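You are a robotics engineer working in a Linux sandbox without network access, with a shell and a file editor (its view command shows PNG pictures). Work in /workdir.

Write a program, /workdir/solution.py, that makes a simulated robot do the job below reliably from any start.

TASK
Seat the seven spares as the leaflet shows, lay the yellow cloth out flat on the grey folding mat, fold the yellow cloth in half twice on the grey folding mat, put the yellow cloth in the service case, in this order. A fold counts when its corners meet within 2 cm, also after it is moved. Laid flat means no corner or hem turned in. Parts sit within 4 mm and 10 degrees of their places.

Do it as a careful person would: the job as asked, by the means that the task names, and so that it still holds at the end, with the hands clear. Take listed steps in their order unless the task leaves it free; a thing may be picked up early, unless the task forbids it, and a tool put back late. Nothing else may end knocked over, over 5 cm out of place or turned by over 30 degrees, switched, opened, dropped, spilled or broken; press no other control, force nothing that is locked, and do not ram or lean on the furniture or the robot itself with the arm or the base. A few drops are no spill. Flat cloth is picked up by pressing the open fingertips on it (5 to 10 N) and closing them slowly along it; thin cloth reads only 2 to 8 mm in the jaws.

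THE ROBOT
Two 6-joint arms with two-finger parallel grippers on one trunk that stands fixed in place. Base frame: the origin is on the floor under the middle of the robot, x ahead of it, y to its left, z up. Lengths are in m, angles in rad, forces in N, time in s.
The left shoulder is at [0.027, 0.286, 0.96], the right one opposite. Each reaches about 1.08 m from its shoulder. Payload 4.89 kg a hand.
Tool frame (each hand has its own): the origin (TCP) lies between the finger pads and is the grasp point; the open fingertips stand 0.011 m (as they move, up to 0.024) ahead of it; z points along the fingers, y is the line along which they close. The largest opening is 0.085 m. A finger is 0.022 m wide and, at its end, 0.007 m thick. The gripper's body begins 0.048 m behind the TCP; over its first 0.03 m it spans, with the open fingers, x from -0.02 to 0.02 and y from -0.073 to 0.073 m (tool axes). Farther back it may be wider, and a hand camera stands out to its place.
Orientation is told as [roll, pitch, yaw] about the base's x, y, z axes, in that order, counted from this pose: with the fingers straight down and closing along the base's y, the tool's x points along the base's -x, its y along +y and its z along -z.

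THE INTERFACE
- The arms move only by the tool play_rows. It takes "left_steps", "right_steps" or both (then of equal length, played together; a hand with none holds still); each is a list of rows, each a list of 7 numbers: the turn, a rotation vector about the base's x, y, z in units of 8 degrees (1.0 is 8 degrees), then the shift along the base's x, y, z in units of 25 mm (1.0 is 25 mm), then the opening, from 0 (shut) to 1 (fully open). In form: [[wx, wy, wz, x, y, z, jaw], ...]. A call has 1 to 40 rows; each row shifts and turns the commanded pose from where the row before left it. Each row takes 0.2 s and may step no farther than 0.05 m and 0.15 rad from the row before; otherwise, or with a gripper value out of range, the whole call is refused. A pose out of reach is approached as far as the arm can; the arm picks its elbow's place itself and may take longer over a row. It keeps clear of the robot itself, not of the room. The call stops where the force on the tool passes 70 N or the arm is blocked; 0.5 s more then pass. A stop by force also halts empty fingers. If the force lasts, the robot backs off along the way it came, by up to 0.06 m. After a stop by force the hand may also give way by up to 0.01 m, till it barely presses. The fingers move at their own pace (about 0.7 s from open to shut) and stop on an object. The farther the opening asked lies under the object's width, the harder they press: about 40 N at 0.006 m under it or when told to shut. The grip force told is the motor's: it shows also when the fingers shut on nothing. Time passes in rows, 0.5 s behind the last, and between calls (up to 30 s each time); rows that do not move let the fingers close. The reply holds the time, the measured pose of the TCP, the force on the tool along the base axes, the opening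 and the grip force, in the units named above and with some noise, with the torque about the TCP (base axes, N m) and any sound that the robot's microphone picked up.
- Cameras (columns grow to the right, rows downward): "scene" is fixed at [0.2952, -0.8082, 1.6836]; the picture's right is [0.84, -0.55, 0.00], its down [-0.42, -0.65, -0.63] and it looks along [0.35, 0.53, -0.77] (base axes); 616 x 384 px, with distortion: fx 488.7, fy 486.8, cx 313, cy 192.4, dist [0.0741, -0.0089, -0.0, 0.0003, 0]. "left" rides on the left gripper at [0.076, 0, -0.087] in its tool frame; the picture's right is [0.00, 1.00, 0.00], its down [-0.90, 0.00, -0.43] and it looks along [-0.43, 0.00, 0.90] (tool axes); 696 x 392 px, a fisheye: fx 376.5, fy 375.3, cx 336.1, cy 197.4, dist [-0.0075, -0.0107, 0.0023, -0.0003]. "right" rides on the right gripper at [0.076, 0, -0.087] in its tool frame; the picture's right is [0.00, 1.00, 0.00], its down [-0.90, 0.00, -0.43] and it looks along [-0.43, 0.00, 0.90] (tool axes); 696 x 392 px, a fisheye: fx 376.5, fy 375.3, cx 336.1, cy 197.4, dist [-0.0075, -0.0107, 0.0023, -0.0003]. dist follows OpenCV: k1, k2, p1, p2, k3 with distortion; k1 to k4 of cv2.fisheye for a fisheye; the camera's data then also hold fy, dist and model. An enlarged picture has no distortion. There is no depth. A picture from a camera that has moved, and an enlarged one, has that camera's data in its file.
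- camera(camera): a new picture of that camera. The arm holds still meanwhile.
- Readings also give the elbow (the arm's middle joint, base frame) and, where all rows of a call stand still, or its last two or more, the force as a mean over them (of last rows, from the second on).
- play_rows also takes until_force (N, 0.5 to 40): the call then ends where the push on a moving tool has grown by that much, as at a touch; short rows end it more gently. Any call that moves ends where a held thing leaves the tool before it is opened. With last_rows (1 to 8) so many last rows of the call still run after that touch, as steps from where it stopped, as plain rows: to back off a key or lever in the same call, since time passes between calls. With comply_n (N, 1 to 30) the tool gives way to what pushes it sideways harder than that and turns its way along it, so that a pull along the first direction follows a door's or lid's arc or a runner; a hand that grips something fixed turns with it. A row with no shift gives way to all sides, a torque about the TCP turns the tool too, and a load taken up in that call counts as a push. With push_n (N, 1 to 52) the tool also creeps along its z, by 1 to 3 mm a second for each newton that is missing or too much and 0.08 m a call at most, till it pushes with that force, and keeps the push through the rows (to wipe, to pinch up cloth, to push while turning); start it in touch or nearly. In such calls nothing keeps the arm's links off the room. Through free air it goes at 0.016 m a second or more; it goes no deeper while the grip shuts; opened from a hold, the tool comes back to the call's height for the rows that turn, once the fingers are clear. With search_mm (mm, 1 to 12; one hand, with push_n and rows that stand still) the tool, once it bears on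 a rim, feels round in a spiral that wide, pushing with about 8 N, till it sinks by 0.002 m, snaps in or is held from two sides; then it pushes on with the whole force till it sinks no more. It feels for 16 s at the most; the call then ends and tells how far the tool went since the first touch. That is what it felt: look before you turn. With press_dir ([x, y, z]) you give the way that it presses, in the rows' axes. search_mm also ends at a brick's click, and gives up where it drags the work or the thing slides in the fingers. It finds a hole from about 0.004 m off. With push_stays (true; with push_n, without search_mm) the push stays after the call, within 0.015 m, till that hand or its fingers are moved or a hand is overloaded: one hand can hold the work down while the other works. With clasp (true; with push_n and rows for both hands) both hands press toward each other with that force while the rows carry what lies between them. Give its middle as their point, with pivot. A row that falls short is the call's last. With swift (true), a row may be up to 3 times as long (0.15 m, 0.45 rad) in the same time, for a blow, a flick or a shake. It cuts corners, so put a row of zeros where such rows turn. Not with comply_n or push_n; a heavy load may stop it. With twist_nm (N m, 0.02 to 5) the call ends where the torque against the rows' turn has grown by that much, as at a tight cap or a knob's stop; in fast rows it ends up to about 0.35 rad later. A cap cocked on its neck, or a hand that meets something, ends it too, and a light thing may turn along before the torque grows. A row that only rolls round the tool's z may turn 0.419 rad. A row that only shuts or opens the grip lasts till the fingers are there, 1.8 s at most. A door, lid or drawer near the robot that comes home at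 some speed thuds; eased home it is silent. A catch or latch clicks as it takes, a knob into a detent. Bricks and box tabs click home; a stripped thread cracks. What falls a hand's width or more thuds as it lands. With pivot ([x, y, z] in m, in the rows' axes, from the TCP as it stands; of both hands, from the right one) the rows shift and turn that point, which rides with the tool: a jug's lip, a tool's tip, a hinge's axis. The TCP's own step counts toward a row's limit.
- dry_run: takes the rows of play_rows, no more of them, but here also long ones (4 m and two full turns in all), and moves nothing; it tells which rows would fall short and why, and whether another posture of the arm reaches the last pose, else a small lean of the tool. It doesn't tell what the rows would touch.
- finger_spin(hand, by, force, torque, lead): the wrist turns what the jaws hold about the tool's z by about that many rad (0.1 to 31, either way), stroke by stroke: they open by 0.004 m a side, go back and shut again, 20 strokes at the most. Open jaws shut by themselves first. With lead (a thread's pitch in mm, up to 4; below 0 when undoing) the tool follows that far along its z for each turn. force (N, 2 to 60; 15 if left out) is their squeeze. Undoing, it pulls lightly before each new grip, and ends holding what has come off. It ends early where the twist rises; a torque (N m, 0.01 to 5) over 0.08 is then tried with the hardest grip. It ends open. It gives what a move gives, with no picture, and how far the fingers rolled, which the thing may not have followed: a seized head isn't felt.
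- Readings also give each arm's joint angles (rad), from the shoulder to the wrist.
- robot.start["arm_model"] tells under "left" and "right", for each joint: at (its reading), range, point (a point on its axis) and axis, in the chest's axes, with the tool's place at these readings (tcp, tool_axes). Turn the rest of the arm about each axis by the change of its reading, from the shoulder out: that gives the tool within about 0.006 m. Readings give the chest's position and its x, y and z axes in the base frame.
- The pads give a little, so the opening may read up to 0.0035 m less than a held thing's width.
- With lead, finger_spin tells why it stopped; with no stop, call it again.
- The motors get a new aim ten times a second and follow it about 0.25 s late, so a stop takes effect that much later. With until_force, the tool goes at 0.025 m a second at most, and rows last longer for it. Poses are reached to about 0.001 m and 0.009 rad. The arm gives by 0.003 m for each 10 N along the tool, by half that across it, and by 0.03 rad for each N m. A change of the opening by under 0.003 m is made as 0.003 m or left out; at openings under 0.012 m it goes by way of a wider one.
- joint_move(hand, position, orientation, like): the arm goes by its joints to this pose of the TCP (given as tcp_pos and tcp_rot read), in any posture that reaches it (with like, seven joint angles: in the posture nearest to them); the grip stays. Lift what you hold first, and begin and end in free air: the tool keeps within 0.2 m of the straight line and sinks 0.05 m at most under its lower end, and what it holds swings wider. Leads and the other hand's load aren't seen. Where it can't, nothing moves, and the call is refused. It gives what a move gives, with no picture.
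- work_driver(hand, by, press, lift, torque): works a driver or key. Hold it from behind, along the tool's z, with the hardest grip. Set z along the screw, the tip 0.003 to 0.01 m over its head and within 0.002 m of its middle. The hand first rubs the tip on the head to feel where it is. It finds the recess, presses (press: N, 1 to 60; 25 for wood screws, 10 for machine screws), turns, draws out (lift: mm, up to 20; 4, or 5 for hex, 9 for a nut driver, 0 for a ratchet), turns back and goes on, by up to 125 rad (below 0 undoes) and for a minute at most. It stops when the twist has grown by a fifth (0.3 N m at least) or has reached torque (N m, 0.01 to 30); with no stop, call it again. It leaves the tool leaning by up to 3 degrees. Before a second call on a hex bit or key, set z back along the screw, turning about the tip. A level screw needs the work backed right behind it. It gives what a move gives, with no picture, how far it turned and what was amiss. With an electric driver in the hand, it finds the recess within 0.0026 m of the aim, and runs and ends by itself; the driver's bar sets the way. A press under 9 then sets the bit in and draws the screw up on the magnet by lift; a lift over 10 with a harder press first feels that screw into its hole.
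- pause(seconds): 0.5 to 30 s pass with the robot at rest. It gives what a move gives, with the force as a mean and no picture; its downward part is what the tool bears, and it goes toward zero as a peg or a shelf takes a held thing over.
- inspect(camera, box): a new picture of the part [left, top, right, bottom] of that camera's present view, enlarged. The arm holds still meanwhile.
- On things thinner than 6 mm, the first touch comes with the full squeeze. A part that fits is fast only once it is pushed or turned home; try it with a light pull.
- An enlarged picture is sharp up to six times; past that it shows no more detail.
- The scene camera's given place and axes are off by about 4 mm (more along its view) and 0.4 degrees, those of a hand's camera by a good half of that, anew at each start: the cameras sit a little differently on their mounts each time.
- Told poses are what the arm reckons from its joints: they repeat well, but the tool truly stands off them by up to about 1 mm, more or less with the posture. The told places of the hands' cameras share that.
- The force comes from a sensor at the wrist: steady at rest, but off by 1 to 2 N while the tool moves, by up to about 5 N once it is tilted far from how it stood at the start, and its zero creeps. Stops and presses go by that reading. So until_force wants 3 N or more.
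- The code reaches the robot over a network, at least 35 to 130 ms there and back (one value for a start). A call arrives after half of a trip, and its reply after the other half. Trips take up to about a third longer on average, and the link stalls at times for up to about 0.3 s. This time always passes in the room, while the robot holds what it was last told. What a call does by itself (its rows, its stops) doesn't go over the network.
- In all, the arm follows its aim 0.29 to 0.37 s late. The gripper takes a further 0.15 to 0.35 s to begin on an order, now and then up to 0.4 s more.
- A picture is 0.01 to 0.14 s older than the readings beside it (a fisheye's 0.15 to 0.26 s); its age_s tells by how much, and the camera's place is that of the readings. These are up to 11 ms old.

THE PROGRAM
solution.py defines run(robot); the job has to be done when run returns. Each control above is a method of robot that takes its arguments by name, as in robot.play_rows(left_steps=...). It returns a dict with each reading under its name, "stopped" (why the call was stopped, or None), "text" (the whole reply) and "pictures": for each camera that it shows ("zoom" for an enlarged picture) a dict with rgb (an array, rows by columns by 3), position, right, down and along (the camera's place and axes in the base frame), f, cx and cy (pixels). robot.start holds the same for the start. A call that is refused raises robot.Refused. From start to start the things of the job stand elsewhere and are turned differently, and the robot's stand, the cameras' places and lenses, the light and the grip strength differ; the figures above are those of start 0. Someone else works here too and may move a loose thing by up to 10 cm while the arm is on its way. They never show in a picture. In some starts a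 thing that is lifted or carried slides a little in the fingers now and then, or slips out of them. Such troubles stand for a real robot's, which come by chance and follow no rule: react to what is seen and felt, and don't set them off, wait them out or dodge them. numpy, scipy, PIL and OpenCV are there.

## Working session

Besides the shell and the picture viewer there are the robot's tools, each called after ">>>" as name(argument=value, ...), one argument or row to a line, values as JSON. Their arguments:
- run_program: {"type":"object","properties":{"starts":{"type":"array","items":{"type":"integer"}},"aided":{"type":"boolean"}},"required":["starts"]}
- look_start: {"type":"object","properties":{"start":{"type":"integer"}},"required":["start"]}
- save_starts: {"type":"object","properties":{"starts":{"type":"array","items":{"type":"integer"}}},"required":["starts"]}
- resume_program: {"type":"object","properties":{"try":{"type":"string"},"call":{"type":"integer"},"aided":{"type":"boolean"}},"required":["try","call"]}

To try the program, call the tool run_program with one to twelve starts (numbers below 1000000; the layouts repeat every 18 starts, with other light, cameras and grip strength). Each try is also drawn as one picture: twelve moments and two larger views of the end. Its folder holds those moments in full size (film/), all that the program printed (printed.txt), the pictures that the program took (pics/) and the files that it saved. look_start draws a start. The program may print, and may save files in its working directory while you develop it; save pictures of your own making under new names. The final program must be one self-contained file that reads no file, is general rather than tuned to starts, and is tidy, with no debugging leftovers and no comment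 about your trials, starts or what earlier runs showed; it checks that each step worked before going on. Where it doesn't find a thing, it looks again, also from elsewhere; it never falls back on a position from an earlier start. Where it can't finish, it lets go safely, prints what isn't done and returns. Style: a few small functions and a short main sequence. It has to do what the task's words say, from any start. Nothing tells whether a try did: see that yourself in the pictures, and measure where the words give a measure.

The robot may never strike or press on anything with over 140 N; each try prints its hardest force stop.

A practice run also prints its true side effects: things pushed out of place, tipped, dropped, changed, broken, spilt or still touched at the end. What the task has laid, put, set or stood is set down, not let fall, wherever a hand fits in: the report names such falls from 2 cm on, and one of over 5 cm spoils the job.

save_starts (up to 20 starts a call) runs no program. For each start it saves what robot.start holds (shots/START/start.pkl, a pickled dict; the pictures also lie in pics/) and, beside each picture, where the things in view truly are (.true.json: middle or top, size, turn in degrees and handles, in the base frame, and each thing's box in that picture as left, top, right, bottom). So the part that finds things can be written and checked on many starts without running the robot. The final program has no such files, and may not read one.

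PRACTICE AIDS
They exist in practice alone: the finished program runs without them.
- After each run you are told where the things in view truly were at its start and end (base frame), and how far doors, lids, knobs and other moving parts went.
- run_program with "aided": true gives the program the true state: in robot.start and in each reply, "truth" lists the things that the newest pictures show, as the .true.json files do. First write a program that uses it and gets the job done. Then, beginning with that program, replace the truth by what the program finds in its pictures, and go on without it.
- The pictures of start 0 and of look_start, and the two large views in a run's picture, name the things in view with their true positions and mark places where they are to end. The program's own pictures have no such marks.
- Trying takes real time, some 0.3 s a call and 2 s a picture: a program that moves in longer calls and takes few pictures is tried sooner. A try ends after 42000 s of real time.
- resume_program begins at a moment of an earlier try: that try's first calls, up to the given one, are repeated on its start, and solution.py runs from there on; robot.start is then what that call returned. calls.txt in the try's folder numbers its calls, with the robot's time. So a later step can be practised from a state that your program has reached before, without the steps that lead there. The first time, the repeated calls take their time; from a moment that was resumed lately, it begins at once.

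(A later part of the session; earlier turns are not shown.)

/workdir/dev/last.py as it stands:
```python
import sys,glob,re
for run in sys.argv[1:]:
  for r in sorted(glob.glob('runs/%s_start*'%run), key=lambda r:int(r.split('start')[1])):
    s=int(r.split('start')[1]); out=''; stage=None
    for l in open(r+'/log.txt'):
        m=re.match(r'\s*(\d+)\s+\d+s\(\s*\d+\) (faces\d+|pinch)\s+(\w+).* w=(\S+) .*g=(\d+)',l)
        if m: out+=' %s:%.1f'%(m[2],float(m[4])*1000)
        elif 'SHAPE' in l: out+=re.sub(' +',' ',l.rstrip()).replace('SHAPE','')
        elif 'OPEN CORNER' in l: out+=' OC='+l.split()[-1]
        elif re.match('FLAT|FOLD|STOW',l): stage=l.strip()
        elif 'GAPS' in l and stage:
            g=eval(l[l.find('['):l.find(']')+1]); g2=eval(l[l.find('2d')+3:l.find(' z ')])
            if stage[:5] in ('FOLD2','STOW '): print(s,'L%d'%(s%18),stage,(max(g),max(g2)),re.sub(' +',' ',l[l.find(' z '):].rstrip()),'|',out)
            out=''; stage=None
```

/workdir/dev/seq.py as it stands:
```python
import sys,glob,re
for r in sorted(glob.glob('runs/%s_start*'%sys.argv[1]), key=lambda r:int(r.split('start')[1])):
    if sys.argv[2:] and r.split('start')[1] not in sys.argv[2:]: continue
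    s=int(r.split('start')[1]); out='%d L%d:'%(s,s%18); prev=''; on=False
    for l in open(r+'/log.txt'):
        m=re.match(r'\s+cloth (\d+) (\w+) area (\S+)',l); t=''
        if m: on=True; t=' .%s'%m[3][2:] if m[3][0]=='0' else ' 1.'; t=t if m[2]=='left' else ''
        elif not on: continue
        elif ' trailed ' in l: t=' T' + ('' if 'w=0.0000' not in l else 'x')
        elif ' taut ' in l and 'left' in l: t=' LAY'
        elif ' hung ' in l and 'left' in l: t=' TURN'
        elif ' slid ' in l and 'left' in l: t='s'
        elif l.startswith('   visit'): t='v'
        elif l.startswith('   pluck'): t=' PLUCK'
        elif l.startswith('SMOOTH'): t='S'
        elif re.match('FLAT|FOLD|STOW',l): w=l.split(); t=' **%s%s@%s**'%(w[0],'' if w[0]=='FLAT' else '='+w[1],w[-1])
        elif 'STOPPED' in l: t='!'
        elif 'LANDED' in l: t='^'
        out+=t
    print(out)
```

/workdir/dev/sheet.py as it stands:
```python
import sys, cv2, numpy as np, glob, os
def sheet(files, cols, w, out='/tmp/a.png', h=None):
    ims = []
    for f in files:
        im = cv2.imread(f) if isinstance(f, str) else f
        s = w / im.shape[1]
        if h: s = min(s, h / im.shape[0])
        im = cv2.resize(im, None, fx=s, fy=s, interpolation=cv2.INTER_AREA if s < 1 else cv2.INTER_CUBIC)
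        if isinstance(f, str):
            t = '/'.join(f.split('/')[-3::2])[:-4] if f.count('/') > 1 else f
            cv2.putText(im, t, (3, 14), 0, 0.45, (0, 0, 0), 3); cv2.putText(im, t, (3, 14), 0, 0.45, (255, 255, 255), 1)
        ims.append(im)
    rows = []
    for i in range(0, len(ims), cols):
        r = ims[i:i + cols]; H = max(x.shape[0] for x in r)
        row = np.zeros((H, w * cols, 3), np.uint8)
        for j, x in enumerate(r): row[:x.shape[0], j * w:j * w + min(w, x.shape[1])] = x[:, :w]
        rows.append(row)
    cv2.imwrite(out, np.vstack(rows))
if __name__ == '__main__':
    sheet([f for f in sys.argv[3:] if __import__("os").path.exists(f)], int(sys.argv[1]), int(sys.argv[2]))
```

>>> run_program(
  starts=[162,163,164,165,168,170,172,173,174,175,176,179],
  aided=true,
)

```text
start 162: the program ran to its end; ended at 789 s after 436 calls; force stops 0; side effects: none; picture: runs/147_start162/film.png
truly, at the start (base frame, m): oil bottle middle [0.934, -0.503, 0.782], turned -118.0 degrees; grease pot middle [0.675, -0.454, 0.762], turned -106.0 degrees; filter cartridge middle [0.686, -0.575, 0.764], turned 101.0 degrees; spare relay middle [0.744, -0.593, 0.762], turned -172.0 degrees; shock absorber middle [0.751, -0.52, 0.77], turned -180.0 degrees; suction cup middle [0.637, -0.559, 0.761], turned 163.0 degrees; suction cup middle [0.776, -0.453, 0.761], turned 144.0 degrees; yellow cloth middle [0.683, 0.315, 0.757], its own corners [[0.713, 0.378, 0.741], [0.668, 0.319, 0.741], [0.639, 0.185, 0.741], [0.685, 0.328, 0.776]], 21% lying open; grey folding mat top [0.688, -0.007, 0.742], turned -90.0 degrees; case top [0.611, -0.3, 0.744], turned -90.0 degrees; service case middle [0.67, -0.3, 0.752], turned -90.0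 degrees
truly, at the end (base frame, m): oil bottle middle [0.791, -0.236, 0.786], turned 112.0 degrees; grease pot middle [0.788, -0.298, 0.766], turned -156.0 degrees; filter cartridge middle [0.792, -0.361, 0.768], turned 101.0 degrees; spare relay middle [0.733, -0.275, 0.766], turned -90.0 degrees; shock absorber middle [0.733, -0.322, 0.774], turned -179.0 degrees; suction cup middle [0.735, -0.369, 0.765], turned 83.0 degrees; suction cup middle [0.736, -0.23, 0.765], turned 85.0 degrees; yellow cloth middle [0.608, -0.289, 0.75], its own corners [[0.662, -0.353, 0.745], [0.658, -0.355, 0.747], [0.668, -0.357, 0.749], [0.663, -0.359, 0.755]], 25% lying open; grey folding mat top [0.688, -0.007, 0.742], turned -90.0 degrees; case top [0.611, -0.299, 0.744], turned -90.0 degrees
Done: the spares are seated and the folded cloth is in the case.

start 163: the program ran to its end; ended at 1116 s after 573 calls; force stops 0; side effects: none; picture: runs/147_start163/film.png
truly, at the start (base frame, m): oil bottle middle [0.94, -0.318, 0.782], turned -106.0 degrees; grease pot middle [0.653, -0.298, 0.762], turned 153.0 degrees; filter cartridge middle [0.619, -0.382, 0.764], turned -80.0 degrees; spare relay middle [0.674, -0.489, 0.762], turned -115.0 degrees; shock absorber middle [0.721, -0.434, 0.77], turned 25.0 degrees; suction cup middle [0.855, -0.425, 0.761], turned -136.0 degrees; suction cup middle [0.769, -0.311, 0.761], turned -42.0 degrees; yellow cloth middle [0.759, 0.424, 0.756], its own corners [[0.757, 0.506, 0.741], [0.727, 0.438, 0.742], [0.779, 0.29, 0.743], [0.815, 0.422, 0.741]], 22% lying open; grey folding mat top [0.788, 0.143, 0.742], turned -90.0 degrees; case top [0.711, -0.15, 0.744], turned -90.0 degrees; service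 case middle [0.77, -0.15, 0.752], turned -90.0 degrees
truly, at the end (base frame, m): oil bottle middle [0.892, -0.092, 0.786], turned -45.0 degrees; grease pot middle [0.889, -0.154, 0.766], turned 43.0 degrees; filter cartridge middle [0.892, -0.215, 0.768], turned -80.0 degrees; spare relay middle [0.834, -0.129, 0.766], turned 0.0 degrees; shock absorber middle [0.833, -0.177, 0.774], turned 24.0 degrees; suction cup middle [0.836, -0.085, 0.765], turned 164.0 degrees; suction cup middle [0.836, -0.222, 0.765], turned -121.0 degrees; yellow cloth middle [0.721, -0.159, 0.748], its own corners [[0.786, -0.223, 0.746], [0.769, -0.223, 0.745], [0.775, -0.223, 0.749], [0.786, -0.223, 0.747]], 26% lying open; grey folding mat top [0.788, 0.143, 0.742], turned -90.0 degrees; case top [0.711, -0.151, 0.744], turned -90.0 degrees
Done: the spares are seated and the folded cloth is in the case.

start 164: the program ran to its end; ended at 867 s after 467 calls; force stops 0; side effects: none; picture: runs/147_start164/film.png
truly, at the start (base frame, m): oil bottle middle [0.721, -0.407, 0.782], turned 119.0 degrees; grease pot middle [0.813, -0.306, 0.762], turned 61.0 degrees; filter cartridge middle [0.666, -0.455, 0.764], turned -89.0 degrees; spare relay middle [0.461, -0.425, 0.762], turned 104.0 degrees; shock absorber middle [0.487, -0.337, 0.77], turned 34.0 degrees; suction cup middle [0.615, -0.368, 0.761], turned 58.0 degrees; suction cup middle [0.552, -0.362, 0.761], turned -19.0 degrees; yellow cloth middle [0.602, 0.428, 0.756], its own corners [[0.614, 0.514, 0.741], [0.58, 0.437, 0.741], [0.576, 0.295, 0.743], [0.517, 0.453, 0.744]], 29% lying open; grey folding mat top [0.638, 0.143, 0.742], turned -90.0 degrees; case top [0.561, -0.15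, 0.744], turned -90.0 degrees; service case middle [0.62, -0.15, 0.752], turned -90.0 degrees
truly, at the end (base frame, m): oil bottle middle [0.742, -0.088, 0.786], turned 59.0 degrees; grease pot middle [0.738, -0.15, 0.766], turned 11.0 degrees; filter cartridge middle [0.742, -0.212, 0.769], turned -89.0 degrees; spare relay middle [0.684, -0.126, 0.766], turned 180.0 degrees; shock absorber middle [0.683, -0.175, 0.774], turned 34.0 degrees; suction cup middle [0.686, -0.22, 0.765], turned -21.0 degrees; suction cup middle [0.686, -0.082, 0.765], turned -79.0 degrees; yellow cloth middle [0.562, -0.158, 0.749], its own corners [[0.612, -0.228, 0.745], [0.614, -0.229, 0.746], [0.622, -0.229, 0.745], [0.615, -0.232, 0.747]], 26% lying open; grey folding mat top [0.638, 0.143, 0.742], turned -90.0 degrees; case top [0.561, -0.15, 0.744], turned -90.0 degrees
Done: the spares are seated and the folded cloth is in the case.

start 165: the program ran to its end; ended at 878 s after 473 calls; force stops 0; side effects: none; picture: runs/147_start165/film.png
truly, at the start (base frame, m): oil bottle middle [0.897, -0.367, 0.782], turned -72.0 degrees; grease pot middle [0.801, -0.446, 0.762], turned -34.0 degrees; filter cartridge middle [0.823, -0.366, 0.764], turned 146.0 degrees; spare relay middle [0.675, -0.389, 0.762], turned -39.0 degrees; shock absorber middle [0.879, -0.519, 0.77], turned 53.0 degrees; suction cup middle [0.674, -0.519, 0.761], turned -158.0 degrees; suction cup middle [0.975, -0.364, 0.761], turned 104.0 degrees; yellow cloth middle [0.827, 0.386, 0.758], its own corners [[0.811, 0.461, 0.741], [0.803, 0.382, 0.743], [0.812, 0.254, 0.743], [0.818, 0.41, 0.8]], 20% lying open; grey folding mat top [0.788, 0.093, 0.742], turned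 -90.0 degrees; case top [0.711, -0.2, 0.744], turned -90.0 degrees; service case middle [0.77, -0.2, 0.752], turned -90.0 degrees
truly, at the end (base frame, m): oil bottle middle [0.892, -0.139, 0.786], turned -137.0 degrees; grease pot middle [0.889, -0.2, 0.766], turned -81.0 degrees; filter cartridge middle [0.892, -0.262, 0.769], turned 146.0 degrees; spare relay middle [0.835, -0.178, 0.766], turned 90.0 degrees; shock absorber middle [0.834, -0.225, 0.774], turned 53.0 degrees; suction cup middle [0.836, -0.27, 0.765], turned 122.0 degrees; suction cup middle [0.834, -0.13, 0.765], turned 45.0 degrees; yellow cloth middle [0.717, -0.202, 0.748], its own corners [[0.779, -0.268, 0.745], [0.779, -0.268, 0.746], [0.782, -0.266, 0.747], [0.775, -0.271, 0.749]], 26% lying open; grey folding mat top [0.788, 0.093, 0.742], turned -90.0 degrees; case top [0.711, -0.2, 0.744], turned -90.0 degrees
Done: the spares are seated and the folded cloth is in the case.

start 168: the program ran to its end; ended at 854 s after 456 calls; force stops 0; side effects: none; picture: runs/147_start168/film.png
truly, at the start (base frame, m): oil bottle middle [0.673, -0.433, 0.782], turned -173.0 degrees; grease pot middle [0.718, -0.503, 0.762], turned -128.0 degrees; filter cartridge middle [0.587, -0.608, 0.764], turned 53.0 degrees; spare relay middle [0.827, -0.57, 0.762], turned -104.0 degrees; shock absorber middle [0.548, -0.555, 0.77], turned 123.0 degrees; suction cup middle [0.577, -0.484, 0.761], turned 6.0 degrees; suction cup middle [0.79, -0.458, 0.761], turned -117.0 degrees; yellow cloth middle [0.728, 0.305, 0.753], its own corners [[0.756, 0.38, 0.741], [0.698, 0.302, 0.741], [0.668, 0.191, 0.741], [0.647, 0.298, 0.766]], 24% lying open; grey folding mat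 top [0.738, -0.007, 0.742], turned -90.0 degrees; case top [0.661, -0.3, 0.744], turned -90.0 degrees; service case middle [0.72, -0.3, 0.752], turned -90.0 degrees
truly, at the end (base frame, m): oil bottle middle [0.842, -0.238, 0.786], turned 127.0 degrees; grease pot middle [0.838, -0.3, 0.766], turned -169.0 degrees; filter cartridge middle [0.842, -0.362, 0.769], turned 63.0 degrees; spare relay middle [0.783, -0.277, 0.766], turned 0.0 degrees; shock absorber middle [0.784, -0.325, 0.774], turned 124.0 degrees; suction cup middle [0.785, -0.369, 0.765], turned -78.0 degrees; suction cup middle [0.785, -0.231, 0.765], turned -180.0 degrees; yellow cloth middle [0.665, -0.304, 0.748], its own corners [[0.725, -0.37, 0.745], [0.718, -0.373, 0.756], [0.727, -0.375, 0.751], [0.722, -0.373, 0.745]], 26% lying open; grey folding mat top [0.738, -0.007, 0.742], turned -90.0 degrees; case top [0.661, -0.3, 0.744], turned -90.0 degrees
Done: the spares are seated and the folded cloth is in the case.

start 170: the program ran to its end; ended at 1322 s after 675 calls; force stops 0; side effects: none; picture: runs/147_start170/film.png
truly, at the start (base frame, m): oil bottle middle [0.915, -0.437, 0.782], turned -35.0 degrees; grease pot middle [0.866, -0.615, 0.762], turned 156.0 degrees; filter cartridge middle [0.664, -0.47, 0.764], turned -76.0 degrees; spare relay middle [0.787, -0.508, 0.762], turned 1.0 degrees; shock absorber middle [0.716, -0.5, 0.77], turned 161.0 degrees; suction cup middle [0.672, -0.546, 0.761], turned 86.0 degrees; suction cup middle [0.764, -0.58, 0.761], turned 141.0 degrees; yellow cloth middle [0.817, 0.244, 0.756], its own corners [[0.833, 0.31, 0.741], [0.793, 0.241, 0.742], [0.776, 0.12, 0.749], [0.844, 0.246, 0.774]],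 20% lying open; grey folding mat top [0.788, -0.007, 0.742], turned -90.0 degrees; case top [0.711, -0.3, 0.744], turned -90.0 degrees
truly, at the end (base frame, m): oil bottle middle [0.891, -0.238, 0.786], turned -96.0 degrees; grease pot middle [0.889, -0.299, 0.766], turned 111.0 degrees; filter cartridge middle [0.892, -0.362, 0.769], turned -96.0 degrees; spare relay middle [0.834, -0.277, 0.766], turned 90.0 degrees; shock absorber middle [0.834, -0.325, 0.774], turned 162.0 degrees; suction cup middle [0.836, -0.369, 0.765], turned 5.0 degrees; suction cup middle [0.836, -0.232, 0.765], turned 82.0 degrees; yellow cloth middle [0.715, -0.305, 0.75], its own corners [[0.773, -0.371, 0.745], [0.77, -0.372, 0.745], [0.773, -0.375, 0.745], [0.769, -0.375, 0.758]], 25% lying open; grey folding mat top [0.788, -0.007, 0.742], turned -90.0 degrees; case top [0.711, -0.3, 0.744], turned -90.0 degrees
Done: the spares are seated and the folded cloth is in the case.

start 172: the program ran to its end; ended at 937 s after 490 calls; force stops 0; side effects: none; picture: runs/147_start172/film.png
truly, at the start (base frame, m): oil bottle middle [0.764, -0.508, 0.782], turned 168.0 degrees; grease pot middle [0.708, -0.406, 0.762], turned 177.0 degrees; filter cartridge middle [0.862, -0.275, 0.764], turned -8.0 degrees; spare relay middle [0.506, -0.426, 0.762], turned 57.0 degrees; shock absorber middle [0.662, -0.48, 0.77], turned -15.0 degrees; suction cup middle [0.529, -0.496, 0.761], turned -21.0 degrees; suction cup middle [0.713, -0.599, 0.761], turned -133.0 degrees; yellow cloth middle [0.73, 0.33, 0.758], its own corners [[0.724, 0.414, 0.741], [0.71, 0.339, 0.742], [0.743, 0.205, 0.743], [0.643, 0.31, 0.741]], 29% lying open; grey folding mat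 top [0.688, 0.043, 0.742], turned -90.0 degrees; case top [0.611, -0.25, 0.744], turned -90.0 degrees; service case middle [0.67, -0.25, 0.752], turned -90.0 degrees
truly, at the end (base frame, m): oil bottle middle [0.793, -0.187, 0.786], turned 107.0 degrees; grease pot middle [0.789, -0.25, 0.766], turned 136.0 degrees; filter cartridge middle [0.792, -0.312, 0.769], turned -9.0 degrees; spare relay middle [0.735, -0.228, 0.766], turned 180.0 degrees; shock absorber middle [0.734, -0.274, 0.774], turned -15.0 degrees; suction cup middle [0.737, -0.319, 0.765], turned -101.0 degrees; suction cup middle [0.737, -0.181, 0.765], turned 167.0 degrees; yellow cloth middle [0.613, -0.253, 0.749], its own corners [[0.675, -0.322, 0.75], [0.671, -0.321, 0.748], [0.67, -0.322, 0.745], [0.667, -0.327, 0.75]], 27% lying open; grey folding mat top [0.688, 0.043, 0.742], turned -90.0 degrees; case top [0.611, -0.25, 0.744], turned -90.0 degrees
Done: the spares are seated and the folded cloth is in the case.

start 173: the program ran to its end; ended at 1085 s after 570 calls; force stops 0; side effects: none; picture: runs/147_start173/film.png
truly, at the start (base frame, m): oil bottle middle [0.803, -0.432, 0.782], turned 118.0 degrees; grease pot middle [0.537, -0.457, 0.762], turned 60.0 degrees; filter cartridge middle [0.811, -0.483, 0.764], turned -111.0 degrees; spare relay middle [0.727, -0.472, 0.762], turned 104.0 degrees; shock absorber middle [0.649, -0.605, 0.77], turned 89.0 degrees; suction cup middle [0.751, -0.568, 0.761], turned -89.0 degrees; suction cup middle [0.665, -0.525, 0.761], turned -108.0 degrees; yellow cloth middle [0.686, 0.376, 0.754], its own corners [[0.705, 0.445, 0.741], [0.659, 0.373, 0.741], [0.62, 0.259, 0.741], [0.605, 0.367,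 0.758]], 25% lying open; grey folding mat top [0.688, 0.043, 0.742], turned -90.0 degrees; case top [0.611, -0.25, 0.744], turned -90.0 degrees; service case middle [0.67, -0.25, 0.752], turned -90.0 degrees; leaflet middle [0.967, -0.339, 0.873], turned -96.0 degrees
truly, at the end (base frame, m): oil bottle middle [0.792, -0.188, 0.786], turned 59.0 degrees; grease pot middle [0.788, -0.249, 0.766], turned 10.0 degrees; filter cartridge middle [0.792, -0.312, 0.768], turned -61.0 degrees; spare relay middle [0.735, -0.227, 0.766], turned 0.0 degrees; shock absorber middle [0.733, -0.274, 0.774], turned 88.0 degrees; suction cup middle [0.736, -0.182, 0.765], turned -150.0 degrees; suction cup middle [0.737, -0.32, 0.765], turned 172.0 degrees; yellow cloth middle [0.617, -0.256, 0.748], its own corners [[0.676, -0.321, 0.747], [0.672, -0.309, 0.755], [0.672, -0.324, 0.758], [0.676, -0.321, 0.745]], 27% lying open; grey folding mat top [0.688, 0.043, 0.742], turned -90.0 degrees; case top [0.611, -0.25, 0.744], turned -90.0 degrees
Done: the spares are seated and the folded cloth is in the case.

start 174: the program ran to its end; ended at 792 s after 433 calls; force stops 0; side effects: none; picture: runs/147_start174/film.png
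truly, at the start (base frame, m): oil bottle middle [0.884, -0.511, 0.782], turned -78.0 degrees; grease pot middle [0.577, -0.48, 0.762], turned -122.0 degrees; filter cartridge middle [0.588, -0.416, 0.764], turned -89.0 degrees; spare relay middle [0.734, -0.395, 0.762], turned 105.0 degrees; shock absorber middle [0.796, -0.54, 0.77], turned -61.0 degrees; suction cup middle [0.629, -0.555, 0.761], turned 43.0 degrees; suction cup middle [0.948, -0.373, 0.761], turned 165.0 degrees; yellow cloth middle [0.7, 0.299, 0.758], its own corners [[0.691, 0.383, 0.741], [0.677, 0.3, 0.742], [0.701, 0.168, 0.743], [0.615, 0.303, 0.745]], 29% lying open; grey folding mat top [0.738, 0.043, 0.742], turned -90.0 degrees; case top [0.661, -0.25, 0.744], turned -90.0 degrees
truly, at the end (base frame, m): oil bottle middle [0.842, -0.187, 0.786], turned -136.0 degrees; grease pot middle [0.839, -0.249, 0.766], turned -172.0 degrees; filter cartridge middle [0.842, -0.312, 0.769], turned -138.0 degrees; spare relay middle [0.784, -0.228, 0.766], turned 91.0 degrees; shock absorber middle [0.783, -0.275, 0.774], turned -61.0 degrees; suction cup middle [0.786, -0.319, 0.765], turned -37.0 degrees; suction cup middle [0.786, -0.181, 0.765], turned 105.0 degrees; yellow cloth middle [0.665, -0.253, 0.749], its own corners [[0.724, -0.317, 0.745], [0.724, -0.324, 0.748], [0.723, -0.325, 0.752], [0.722, -0.318, 0.745]], 25% lying open; grey folding mat top [0.738, 0.043, 0.742], turned -90.0 degrees; case top [0.661, -0.25, 0.744], turned -90.0 degrees
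Done: the spares are seated and the folded cloth is in the case.

start 175: the program ran to its end; ended at 986 s after 526 calls; force stops 0; side effects: none; picture: runs/147_start175/film.png
truly, at the start (base frame, m): oil bottle middle [0.629, -0.302, 0.782], turned 110.0 degrees; grease pot middle [0.757, -0.445, 0.762], turned -88.0 degrees; filter cartridge middle [0.938, -0.156, 0.764], turned -130.0 degrees; spare relay middle [0.847, -0.306, 0.762], turned -53.0 degrees; shock absorber middle [0.693, -0.402, 0.77], turned -120.0 degrees; suction cup middle [0.921, -0.241, 0.761], turned -131.0 degrees; suction cup middle [0.77, -0.298, 0.761], turned 11.0 degrees; yellow cloth middle [0.667, 0.476, 0.757], its own corners [[0.698, 0.539, 0.741], [0.663, 0.471, 0.741], [0.618, 0.352, 0.748], [0.591, 0.523, 0.741]], 27% lying open; grey folding mat top [0.738, 0.193, 0.742], turned -90.0 degrees; case top [0.661, -0.1, 0.744], turned -90.0 degrees; service case middle [0.72, -0.1, 0.752], turned -90.0 degrees
truly, at the end (base frame, m): oil bottle middle [0.84, -0.037, 0.786], turned 49.0 degrees; grease pot middle [0.839, -0.099, 0.766], turned -137.0 degrees; filter cartridge middle [0.842, -0.162, 0.769], turned -130.0 degrees; spare relay middle [0.784, -0.077, 0.766], turned -180.0 degrees; shock absorber middle [0.783, -0.124, 0.774], turned -120.0 degrees; suction cup middle [0.786, -0.031, 0.765], turned 169.0 degrees; suction cup middle [0.786, -0.169, 0.765], turned -69.0 degrees; yellow cloth middle [0.662, -0.091, 0.749], its own corners [[0.726, -0.153, 0.745], [0.725, -0.155, 0.745], [0.73, -0.155, 0.748], [0.722, -0.16, 0.755]], 27% lying open; grey folding mat top [0.738, 0.193, 0.742], turned -90.0 degrees; case top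 [0.661, -0.1, 0.744], turned -90.0 degrees
Done: the spares are seated and the folded cloth is in the case.

start 176: the program ran to its end; ended at 1650 s after 822 calls; force stops 0; side effects: none; picture: runs/147_start176/film.png
truly, at the start (base frame, m): oil bottle middle [0.74, -0.381, 0.782], turned -55.0 degrees; grease pot middle [0.772, -0.297, 0.762], turned 154.0 degrees; filter cartridge middle [0.901, -0.245, 0.764], turned 14.0 degrees; spare relay middle [0.696, -0.284, 0.762], turned 16.0 degrees; shock absorber middle [0.582, -0.279, 0.77], turned -59.0 degrees; suction cup middle [0.528, -0.294, 0.761], turned 20.0 degrees; suction cup middle [0.531, -0.45, 0.761], turned 20.0 degrees; yellow cloth middle [0.675, 0.438, 0.757], its own corners [[0.701, 0.497, 0.741], [0.661, 0.436, 0.742], [0.589, 0.335, 0.743], [0.711, 0.442, 0.769]], 20% lying open; grey folding mat top [0.688, 0.193, 0.742], turned -90.0 degrees; case top [0.611, -0.1, 0.744], turned -90.0 degrees; service case middle [0.67, -0.1, 0.752], turned -90.0 degrees
truly, at the end (base frame, m): oil bottle middle [0.793, -0.039, 0.786], turned -116.0 degrees; grease pot middle [0.789, -0.099, 0.766], turned 85.0 degrees; filter cartridge middle [0.791, -0.162, 0.768], turned 14.0 degrees; spare relay middle [0.734, -0.078, 0.766], turned 90.0 degrees; shock absorber middle [0.734, -0.124, 0.774], turned -60.0 degrees; suction cup middle [0.737, -0.17, 0.765], turned -59.0 degrees; suction cup middle [0.737, -0.032, 0.765], turned -40.0 degrees; yellow cloth middle [0.608, -0.11, 0.751], its own corners [[0.673, -0.176, 0.751], [0.66, -0.168, 0.746], [0.659, -0.178, 0.745], [0.668, -0.167, 0.759]], 25% lying open; grey folding mat top [0.688, 0.193, 0.742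], turned -90.0 degrees; case top [0.611, -0.1, 0.744], turned -90.0 degrees
Done: the spares are seated and the folded cloth is in the case.

start 179: the program ran to its end; ended at 1537 s after 798 calls; force stops 0; side effects: none; picture: runs/147_start179/film.png
truly, at the start (base frame, m): oil bottle middle [0.477, -0.294, 0.782], turned -4.0 degrees; grease pot middle [0.382, -0.353, 0.762], turned -58.0 degrees; filter cartridge middle [0.485, -0.496, 0.764], turned 82.0 degrees; spare relay middle [0.562, -0.474, 0.762], turned 3.0 degrees; shock absorber middle [0.65, -0.379, 0.77], turned -166.0 degrees; suction cup middle [0.568, -0.389, 0.761], turned 111.0 degrees; suction cup middle [0.623, -0.281, 0.761], turned -71.0 degrees; yellow cloth middle [0.442, 0.478, 0.756], its own corners [[0.406, 0.552, 0.741], [0.406, 0.464, 0.743], [0.455, 0.348, 0.741], [0.505, 0.466, 0.747]], 23% lying open; grey folding mat top [0.488, 0.143, 0.742], turned -90.0 degrees; case top [0.411, -0.15, 0.744], turned -90.0 degrees; leaflet middle [0.81, -0.159, 0.873], turned -91.0 degrees; service case middle [0.47, -0.15, 0.752], turned -90.0 degrees
truly, at the end (base frame, m): oil bottle middle [0.592, -0.087, 0.786], turned -65.0 degrees; grease pot middle [0.589, -0.149, 0.766], turned -108.0 degrees; filter cartridge middle [0.592, -0.212, 0.769], turned 82.0 degrees; spare relay middle [0.535, -0.127, 0.766], turned -90.0 degrees; shock absorber middle [0.534, -0.174, 0.774], turned -166.0 degrees; suction cup middle [0.535, -0.081, 0.765], turned 52.0 degrees; suction cup middle [0.536, -0.218, 0.765], turned -92.0 degrees; yellow cloth middle [0.5, 0.258, 0.752], its own corners [[0.487, 0.143, 0.743], [0.425, 0.168, 0.755], [0.441, 0.435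, 0.753], [0.493, 0.204, 0.778]], 43% lying open; grey folding mat top [0.488, 0.143, 0.742], turned -90.0 degrees; case top [0.411, -0.15, 0.744], turned -90.0 degrees
Not done: the cloth (the cloth could not be laid flat).
```

```bash
cd /workdir; python3 dev/seq.py 147 | cut -c1-700; python3 dev/last.py 147 | cut -c1-250; for r in runs/147_*; do echo $r $(grep -A1 "^FLAT\|^FOLD1" $r/log.txt | grep GAPS | sed 's/2d.*z/z/' | tr '\n' '|'); done
```

```text
162 L0: .20 T .37 T LAY .68s TURN .96v .96vv .97Ss TURN 1.S **FLAT@662** .52 **FOLD1=1@704** .26 **FOLD2=2@748** **STOW=3@782**
163 L1: .20 T .30 T .32 T .41 T .33 T .35 T .38 T LAY .88s TURN 1.v 1.vv 1.v 1.Ss TURN 1.v 1.v 1.S **FLAT@966** .52 **FOLD1=1@1008** .27 **FOLD2=2@1053** **STOW=3@1108**
164 L2: .28 T LAY .64 LAY .93s TURN 1.vv 1.v 1.v 1.Ss TURN 1.v 1.v 1.S **FLAT@737** .52 **FOLD1=1@778** .26 **FOLD2=2@823** **STOW=3@859**
165 L3: .19 T .34 T LAY .91ss TURN 1.v 1.Ss TURN 1.v 1.S **FLAT@751** .52 **FOLD1=1@789** .27 **FOLD2=2@835** **STOW=3@870**
168 L6: .23 T .34 T! LAY .57 LAY .98ss TURN 1.vv 1.Ss TURN 1.v 1.S **FLAT@732** .52 **FOLD1=1@768** .26 **FOLD2=2@811** **STOW=3@846**
170 L8: .19 T LAY .36 T .35 .35 T .38 T .52 T LAY .71s .85 LAY .89ss TURN .91vvvvv .90Ss .72 T LAY .73s TURN .99vv .99v .99Ss TURN 1.S **FLAT@1196** .51 **FOLD1=1@1232** .27 **FOLD2=2@1277** **STOW=3@1314**
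172 L10: .28 T LAY 1.ss TURN 1.v 1.vv 1.v! 1.Ss TURN .96vv .95Ss TURN 1.v 1.v 1.S **FLAT@791** .52 **FOLD1=1@834** .27 **FOLD2=2@893** **STOW=3@930**
173 L11: .24 T .37 T .50 T LAY .78 LAY .64s TURN 1.v 1.v! 1.Sss TURN 1.v 1.Ss TURN 1.vv 1.Ss TURN 1.v 1.S **FLAT@938** .52 **FOLD1=1@980** .26 **FOLD2=2@1023** **STOW=3@1078**
174 L12: .28 T LAY .87s TURN 1.v! 1.v 1.v 1.Ss TURN 1.S **FLAT@668** .52 **FOLD1=1@704** .26 **FOLD2=2@748** **STOW=3@784**
175 L13: .27 T .65 .65 LAY .97s TURN 1.v 1.vv 1.Ss TURN 1.v 1.S **FLAT@851** .52 **FOLD1=1@888** .26 **FOLD2=2@941** **STOW=3@977**
176 L14: .19 T .49 T .44 T LAY .66 LAY .85s TURN .89v .87v .88vv .86Sss TURN .89v!vvv .90vv!v .90vv .89S T .39 T .51 T .45 T .67 LAY .62^ .62 LAY .68 T LAY .89ss TURN 1.vv 1.vvv 1.v 1.Ss TURN 1.v 1.S **FLAT@1508** .52 **FOLD1=1@1550** .26 **FOLD2=2@1605** **STOW=3@1643**
179 L17: .22 T .33 T .36 T .34 T .58 LAY .94 LAY .98vv!v .94S LAY .96v!vvvvv .96vvv .99v .99S LAY .98vvv!vv .94v .94S LAY .98vv! 1.v 1.S **FLAT@1115** .52 **FOLD1=1@1149** .50 **FOLD2=1@1181** .48 **FOLD2=None@1211** .49 T .47 T .45 T .35 T .33 T .48 T .47 T .43 T
162 L0 FOLD2 2 414 748 (11, 11)  z [0. 2. 1. 7.] 0.27 |  faces45:2.7 faces45:2.7 OC=7  [ 1.2 -0.5 -3.1 -1.4] fill 0.989 tips [1. 1.3 0.5 0.6] seams 0 0
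162 L0 STOW 3 433 782 (12, 10)  z [ 2. 4. 6. 12.] 0.25 |  pinch:8.2 OC=0  [-0.5 -9.5 -1.9 -3.9] fill 0.955 tips [0.9 2.1 0.6 0.7] seams 0 0
163 L1 FOLD2 2 541 1053 (13, 12)  z [4. 0. 9. 6.] 0.27 |  faces60:2.3 faces60:2.3 OC=6  [ 8.3 -1.8 -1.5 -0.7] fill 1.014 tips [0.6 1.1 0.8 0.6] seams 0 0
163 L1 STOW 3 570 1108 (17, 17)  z [3. 2. 6. 4.] 0.26 |  pinch:7.5 OC=15 OC=3  [ 4.7 -4.1 -0.7 -1.3] fill 0.990 tips [0.9 1.2 0.6 0.6] seams 0 0
164 L2 FOLD2 2 445 823 (10, 10)  z [0. 1. 0. 4.] 0.25 |  faces35:2.4 faces35:2.4 OC=-3  [ 2.3 1.3 -3.5 -1.1] fill 0.995 tips [0.8 1.7 0.6 0.6] seams 0 0
164 L2 STOW 3 464 859 (10, 10)  z [2. 3. 2. 4.] 0.26 |  pinch:7.1 OC=0  [ 0.5 5.5 -2.2 -7. ] fill 0.987 tips [0.7 0.8 9. 0.7] seams 0 0
165 L3 FOLD2 2 451 835 (10, 7)  z [0. 2. 3. 8.] 0.27 |  faces60:2.4 faces60:2.4 OC=9  [ 4.2 2.1 -0.7 -0.2] fill 1.015 tips [0.9 1.8 1.2 0.5] seams 0 0
165 L3 STOW 3 470 870 (9, 9)  z [2. 3. 4. 6.] 0.26 |  pinch:7.7 OC=3  [ 2.9 -0.8 -2. -5.5] fill 0.983 tips [0.8 2.4 0.9 0.7] seams 0 0
168 L6 FOLD2 2 434 811 (14, 9)  z [ 0. 12. 9. 0.] 0.27 |  faces60:2.4 faces60:2.4 OC=9  [-0.4 0.4 -2.2 0.4] fill 0.996 tips [0.8 0.4 1. 0.7] seams 0 0
168 L6 STOW 3 453 846 (13, 9)  z [ 2. 13. 8. 2.] 0.26 |  pinch:6.8 OC=10  [ 0.7 -1.6 -3. -6.5] fill 0.969 tips [0.5 0.4 0.4 0.8] seams 0 0
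170 L8 FOLD2 2 653 1277 (13, 8)  z [ 0. 2. 3. 11.] 0.27 |  faces60:2.4 faces60:2.4 OC=10  [ 3.8 2.1 0.3 -1.1] fill 1.013 tips [0.7 0.9 0.6 0.6] seams 0 0
170 L8 STOW 3 672 1314 (14, 6)  z [ 2. 2. 2. 15.] 0.25 |  pinch:8.4 OC=-2  [ 1.7 -0.6 -0.1 -5.4] fill 0.983 tips [0.6 1.6 1.3 0.4] seams 0 0
172 L10 FOLD2 2 468 893 (10, 6)  z [8. 5. 0. 9.] 0.25 |  faces45:2.5 faces45:2.5 OC=8  [ 2.5 2.5 -2.1 0.7] fill 1.011 tips [0.8 0.4 1. 0.7] seams 0 0
172 L10 STOW 3 487 930 (9, 9)  z [7. 5. 2. 7.] 0.27 |  pinch:7.3 OC=6  [-1.6 0.1 0.4 -3.9] fill 0.985 tips [0.6 2.7 2.8 0.6] seams 0 0
173 L11 FOLD2 2 538 1023 (16, 15)  z [ 7. 9. 13. 0.] 0.26 |  faces45:2.3 faces45:2.3 OC=12  [ 3.9 1.2 -1.6 -1.1] fill 1.006 tips [0.6 2.8 0.7 0.6] seams 0 0
173 L11 STOW 3 567 1078 (16, 15)  z [ 4. 12. 15. 2.] 0.27 |  pinch:8.0 OC=19 OC=14  [0.4 1. 0.7 0.4] fill 1.001 tips [0.7 3.6 7.5 1.3 0.6] seams 0 0
174 L12 FOLD2 2 411 748 (7, 4)  z [2. 5. 6. 0.] 0.25 |  faces60:2.5 faces60:2.5 OC=4  [-1.6 -1.1 -0.8 0.9] fill 0.993 tips [0.8 0.5 0.5 0.7] seams 0 0
174 L12 STOW 3 430 784 (11, 8)  z [2. 5. 9. 2.] 0.25 |  pinch:6.8 OC=-3  [-0.5 0.1 -0.5 -6.2] fill 0.978 tips [0.7 0.5 2.7 5.7 0.5] seams 0 0
175 L13 FOLD2 2 504 941 (13, 8)  z [ 0. 0. 6. 12.] 0.26 |  faces60:2.3 faces60:2.9 OC=9  [ 3.2 -1.2 -1.2 -0.3] fill 1.004 tips [0.8 0.5 0.6 0.7] seams 0 0
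175 L13 STOW 3 523 977 (13, 9)  z [ 2. 2. 5. 12.] 0.27 |  pinch:7.6 OC=12  [ 1.4 3.7 -0. -5. ] fill 1.004 tips [0.6 2.6 2.9 3.5 0.6] seams 0 0
176 L14 FOLD2 2 800 1605 (14, 11)  z [12. 2. 0. 11.] 0.27 |  faces45:2.7 faces45:2.4 OC=12  [ 1.8 0.9 -1.7 -0.6] fill 1.004 tips [0.8 0.7 0.8 0.5] seams 51 51
176 L14 STOW 3 819 1643 (20, 15)  z [ 8. 3. 2. 16.] 0.25 |  pinch:5.1 OC=11  [ -6.4 -10.8 2.6 -2.8] fill 0.937 tips [0.8 1.5 0.4 0.6] seams 0 0
179 L17 FOLD2 1 610 1181 (272, 272)  z [ 8. 0. 23. 9.] 0.5 |  faces5:10.9 faces5:2.8  [-3.4 -0.2 -0.8 -3. ] fill 0.981 tips [0.8 0.7 0.5 0.9] seams 116 116
179 L17 FOLD2 None 632 1211 (262, 261)  z [-16. 0. 23. -13.] 0.48 |  faces5:6.6 faces5:3.8  [-12.6 -1.3 -14.1 -1.3] fill 0.942 tips [0.3 0.6 0.5 0.7] seams 177 177
runs/147_start162 GAPS [270, 276, 275, 276, 391, 385] z [3. 5. 4. 0.] 1.0| GAPS [8, 4, 276, 278, 281, 273] z [ 0. 6. -1. -3.] 0.53|
runs/147_start163 GAPS [268, 276, 268, 277, 388, 382] z [2. 8. 0. 0.] 1.0| GAPS [5, 2, 273, 277, 276, 274] z [ 3. 0. -1. 1.] 0.51|
runs/147_start164 GAPS [266, 273, 272, 275, 387, 381] z [1. 0. 2. 0.] 0.99| GAPS [5, 3, 276, 277, 277, 276] z [ 0. 2. 0. -2.] 0.52|
runs/147_start165 GAPS [268, 274, 275, 277, 389, 385] z [0. 0. 5. 0.] 0.99| GAPS [5, 5, 275, 276, 280, 271] z [ 0. 0. 0. -3.] 0.5|
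runs/147_start168 GAPS [273, 277, 277, 271, 389, 388] z [5. 5. 0. 4.] 0.98| GAPS [274, 277, 6, 4, 279, 272] z [ 0. -4. 0. 2.] 0.53|
runs/147_start170 GAPS [271, 276, 273, 276, 389, 386] z [0. 0. 4. 2.] 1.0| GAPS [7, 10, 275, 275, 281, 269] z [ 0. 2. 2. -6.] 0.53|
runs/147_start172 GAPS [274, 277, 274, 275, 391, 387] z [2. 5. 0. 0.] 1.0| GAPS [274, 276, 9, 5, 280, 270] z [-3. 7. 0. -6.] 0.5|
runs/147_start173 GAPS [276, 271, 274, 266, 388, 381] z [0. 0. 0. 5.] 1.0| GAPS [263, 274, 18, 9, 274, 263] z [ 7. -2. -7. 0.] 0.5|
runs/147_start174 GAPS [277, 277, 278, 277, 394, 390] z [0. 0. 0. 0.] 1.0| GAPS [276, 277, 2, 2, 277, 276] z [ 5. -5. -7. 4.] 0.5|
runs/147_start175 GAPS [271, 275, 277, 274, 389, 387] z [0. 0. 0. 2.] 1.0| GAPS [4, 7, 276, 273, 279, 270] z [ 0. 0. -7. -9.] 0.51|
runs/147_start176 GAPS [272, 275, 269, 274, 389, 382] z [0. 2. 2. 2.] 1.0| GAPS [273, 272, 4, 11, 275, 270] z [5. 3. 1. 4.] 0.51|
runs/147_start179 GAPS [270, 251, 272, 272, 371, 383] z [ 0. 6. 13. 2.] 0.95| GAPS [271, 258, 28, 2, 260, 269] z [ 3. 0. 25. 4.] 0.5|
```

```bash
cd /workdir && rm -rf /tmp/src_bak_1110 && cp -r src /tmp/src_bak_1110 && mkdir -p bak && cp -r src bak/src_1110 && grep -n "" runs/147_start179/log.txt | sed -n '/LAY\|laid/,$p' | grep "cloth \|heights\|visit\|FLAT\|FOLD\|SMOOTH\|faces\|laid     left\|SHORT\|flaws" | cut -c1-170 | sed -n 1,75p; ls runs/147_start179/sv_*jpg | sed -n 9,32p | xargs python3 dev/sheet.py 6 320
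```

```text
120:348  590s( 996) laid     left  p=[0.6081 0.2506 0.7805] a=[-45.   0.  -0.] w=0.0032 F=[-0.6 -0.4 -0.2] g=5 T=[-0.02 -0.07 -0.01]
122:   cloth 354 left area 0.94 0.92 [[0.406, 0.302, 0.746], [0.62, 0.239, 0.75], [0.609, 0.007, 0.761], [0.366, 0.036, 0.754]]
133:369  631s(1104) laid     left  p=[0.6188 0.2547 0.8378] a=[-90.  -0.  -0.] w=0.0851 F=[-0.3  0.  -0.6] g=0 T=[-0.01 -0.05  0.  ]
135:   cloth 373 left area 0.98 0.96 [[0.647, 0.271, 0.745], [0.383, 0.291, 0.743], [0.367, 0.018, 0.743], [0.637, 0.011, 0.743]]
136:   flaws [([0.653, 0.268], 41, 85), ([0.529, 0.276], 84, 43), ([0.359, 0.018], -138, 18)] sides [0.279  0.2586 0.2746 0.2745] diag [0.381 0.387]
137:   visit right [0.3587 0.0178] -138 18 -48 0.0
138:   visit left [0.6526 0.2676] 41 85 -49 0.0
140:   visit left [0.5288 0.2764] 84 43 -6 0.0
141:   cloth 390 left area 0.94 0.91 [[0.648, 0.274, 0.746], [0.385, 0.292, 0.743], [0.374, 0.024, 0.743], [0.635, 0.02, 0.743]]
142:   heights [(-2, 0, 0), (0, 0, 2), (1, 3, 2), (-1, 0, 3)]
143:SMOOTH 2 393 689
155:408  723s(1287) laid     left  p=[0.6187 0.2569 0.8374] a=[-90.   0.   0.] w=0.0847 F=[-0.1 -0.2 -0.6] g=0 T=[ 0.02 -0.03 -0.01]
157:   cloth 412 left area 0.96 0.91 [[0.366, 0.266, 0.746], [0.62, 0.263, 0.757], [0.625, -0.004, 0.755], [0.378, -0.005, 0.752]]
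158:   flaws [([0.635, 0.105], 3, 60), ([0.544, 0.001], -88, 60), ([0.639, 0.004], -43, 52), ([0.634, 0.13], 3, 16), ([0.628, 0.267], 46, 19), ([0.639, 0.004], -43, 18)] 
159:   visit right [0.5436 0.001 ] -88 60 2 0.0
161:  SHORT 417 right [ 0.5424  0.0517  0.8073  2.0056 -0.1146 -0.1146  0.078 ] [0.542  0.0511 0.7962] [ 1.891  -0.1146 -0.1146] ["right joints allow a turn about the too
162:   visit right [0.6385 0.0045] -43 52 32 0.5
163:   visit right [0.6394 0.004 ] -43 18 32 0.5
164:   visit left [0.6348 0.1046] 3 60 -87 0.4
165:   visit left [0.6335 0.1301] 3 16 -87 0.0
166:   visit left [0.6282 0.2668] 46 19 -44 0.0
167:   cloth 441 left area 0.96 0.94 [[0.423, 0.31, 0.745], [0.67, 0.31, 0.754], [0.682, 0.046, 0.754], [0.415, 0.039, 0.752]]
168:   heights [(7, 9, 1), (8, 11, 1), (9, 11, 3), (2, 2, 2)]
169:   visit right [0.416  0.0387] -134 7 -44 0.0
170:   visit right [0.6828 0.0471] -46 8 29 0.5
171:   visit left [0.6675 0.3092] 47 9 -43 0.0
172:   cloth 461 left area 0.99 0.95 [[0.42, 0.31, 0.745], [0.678, 0.314, 0.746], [0.686, 0.046, 0.751], [0.42, 0.042, 0.746]]
173:   heights [(2, 3, 1), (6, 8, 1), (3, 3, 2), (1, 2, 2)]
174:   visit right [0.6859 0.0469] -45 6 30 0.5
175:   cloth 473 left area 0.99 0.95 [[0.42, 0.31, 0.745], [0.678, 0.314, 0.746], [0.686, 0.046, 0.751], [0.42, 0.042, 0.746]]
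176:SMOOTH 2 473 881
189:489  916s(1580) laid     left  p=[0.6184 0.2586 0.8373] a=[-90.   0.   0.] w=0.0851 F=[-0.4 -0.3 -0.9] g=0 T=[ 0.04 -0.07  0.01]
191:   cloth 493 left area 0.98 0.96 [[0.644, 0.271, 0.749], [0.389, 0.295, 0.743], [0.364, 0.021, 0.743], [0.626, 0.004, 0.757]]
192:   flaws [([0.568, 0.268], 82, 44), ([0.517, 0.275], 82, 42), ([0.639, 0.001], -48, 27), ([0.65, 0.258], 40, 19), ([0.379, 0.294], 129, 19)] sides [0.2799 0.2575 0.27
193:   visit right [0.6386 0.0007] -48 27 27 0.5
194:   visit left [0.6496 0.2577] 40 19 -50 0.0
195:   visit left [0.5679 0.2683] 82 44 -8 0.0
197:   visit left [0.5173 0.2753] 82 42 -8 0.0
198:   visit left [0.3794 0.2938] 129 19 39 0.0
199:   cloth 518 left area 0.94 0.92 [[0.647, 0.271, 0.75], [0.392, 0.297, 0.743], [0.37, 0.026, 0.743], [0.632, 0.012, 0.752]]
200:   heights [(-2, 0, 1), (6, 9, 1), (4, 7, 2), (-1, 0, 3)]
201:   visit right [0.6315 0.0134] -47 6 43 0.0
202:   cloth 530 left area 0.94 0.92 [[0.647, 0.271, 0.75], [0.392, 0.297, 0.743], [0.37, 0.026, 0.743], [0.634, 0.014, 0.747]]
203:   heights [(-2, 0, 1), (3, 4, 1), (4, 7, 2), (-2, 0, 3)]
204:SMOOTH 2 533 1023
216:548 1053s(1761) laid     left  p=[0.618  0.2544 0.837 ] a=[-90.   0.   0.] w=0.0851 F=[-0.3 -0.2 -1.1] g=0 T=[ 0.01 -0.07  0.  ]
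218:   cloth 552 left area 0.98 0.95 [[0.363, 0.281, 0.743], [0.622, 0.281, 0.757], [0.612, 0.006, 0.755], [0.361, 0.009, 0.744]]
219:   flaws [([0.628, 0.281], 44, 21), ([0.627, 0.094], -1, 14)] sides [0.268  0.2756 0.267  0.275 ] diag [0.384 0.383]
220:   visit left [0.6265 0.0939] -1 14 89 0.5
221:   visit left [0.6284 0.2807] 44 21 104 1.0
223:  SHORT 560 left [  0.5926   0.2719   0.8146 104.6794  -0.2292   0.       0.0487] [0.5928 0.2718 0.8027] [104.6796  -0.1146  -0.1146] ["left joints allow a turn about
224:   cloth 563 left area 1.00 0.95 [[0.366, 0.282, 0.743], [0.633, 0.279, 0.754], [0.613, 0.006, 0.756], [0.362, 0.01, 0.745]]
225:   heights [(2, 2, 0), (3, 13, 7), (8, 11, 2), (0, 0, 1)]
226:   visit left [0.6314 0.2782] 45 8 -45 0.0
227:   cloth 573 left area 1.00 0.95 [[0.366, 0.282, 0.743], [0.636, 0.277, 0.749], [0.613, 0.006, 0.756], [0.362, 0.01, 0.745]]
228:   heights [(2, 2, 1), (4, 13, 7), (4, 6, 3), (2, 0, 1)]
229:SMOOTH 2 576 1115
231:   flaws [] sides [0.271  0.2761 0.2682 0.2756] diag [0.387 0.384]
232:FLAT 576 1115
241:   cloth 587 left area 0.52 0.5 [[0.264, -0.006, 0.746], [0.535, -0.008, 0.743], [0.523, -0.005, 0.768], [0.266, -0.007, 0.747]]
244:FOLD1 1 587 1149
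247:605 1169s(1936) faces5   left  p=[0.2796 0.1132 0.7724] a=[-90.  20.   5.] w=0.0109 F=[-0.3 -0.2 -0.7] g=21 T=[-0.02 -0.05 -0.01]
248:605 1169s(1936) faces5   right p=[ 0.2791 -0.0033  0.7728] a=[90. 20. -5.] w=0.0028 F=[-0.1  1.5 -0.4] g=7 T=[-0.19 -0.04 -0.05]
249:   cloth 610 left area 0.50 0.5 [[0.264, 0.0, 0.751], [0.53, -0.006, 0.743], [0.513, -0.004, 0.766], [0.258, -0.01, 0.752]]
252:FOLD2 1 610 1181
255:627 1199s(1988) faces5   left  p=[0.2791 0.1097 0.7731] a=[-90.  20.   5.] w=0.0066 F=[-0.7  0.  -0.5] g=18 T=[-0.04 -0.1   0.01]
256:627 1199s(1988) faces5   right p=[ 0.2801 -0.005   0.7728] a=[90. 21. -5.] w=0.0038 F=[0.3 1.  0.1] g=6 T=[-0.15  0.   -0.03]
257:   cloth 632 left area 0.48 0.48 [[0.255, 0.004, 0.727], [0.516, -0.011, 0.743], [0.501, -0.008, 0.766], [0.257, -0.007, 0.73]]
260:FOLD2 None 632 1211
263:   cloth 636 left area 0.49 0.48 [[0.255, 0.004, 0.727], [0.516, -0.011, 0.743], [0.501, -0.008, 0.766], [0.257, -0.007, 0.73]]
269:   cloth 648 right area 0.44 0.46 [[0.46, 0.162, 0.755], [0.465, 0.352, 0.744], [0.556, 0.376, 0.758], [0.465, 0.149, 0.748]]
270:   cloth 656 left area 0.47 0.47 [[0.46, 0.162, 0.755], [0.466, 0.352, 0.744], [0.556, 0.377, 0.758], [0.464, 0.148, 0.748]]
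276:   cloth 671 right area 0.36 0.43 [[0.452, 0.422, 0.768], [0.406, 0.204, 0.743], [0.558, 0.221, 0.76], [0.452, 0.422, 0.769]]
277:   cloth 679 left area 0.45 0.45 [[0.468, 0.44, 0.752], [0.406, 0.204, 0.743], [0.559, 0.222, 0.76], [0.464, 0.446, 0.753]]
283:   cloth 691 right area 0.31 0.32 [[0.467, 0.173, 0.751], [0.44, 0.276, 0.76], [0.457, 0.422, 0.751], [0.514, 0.21, 0.743]]
```

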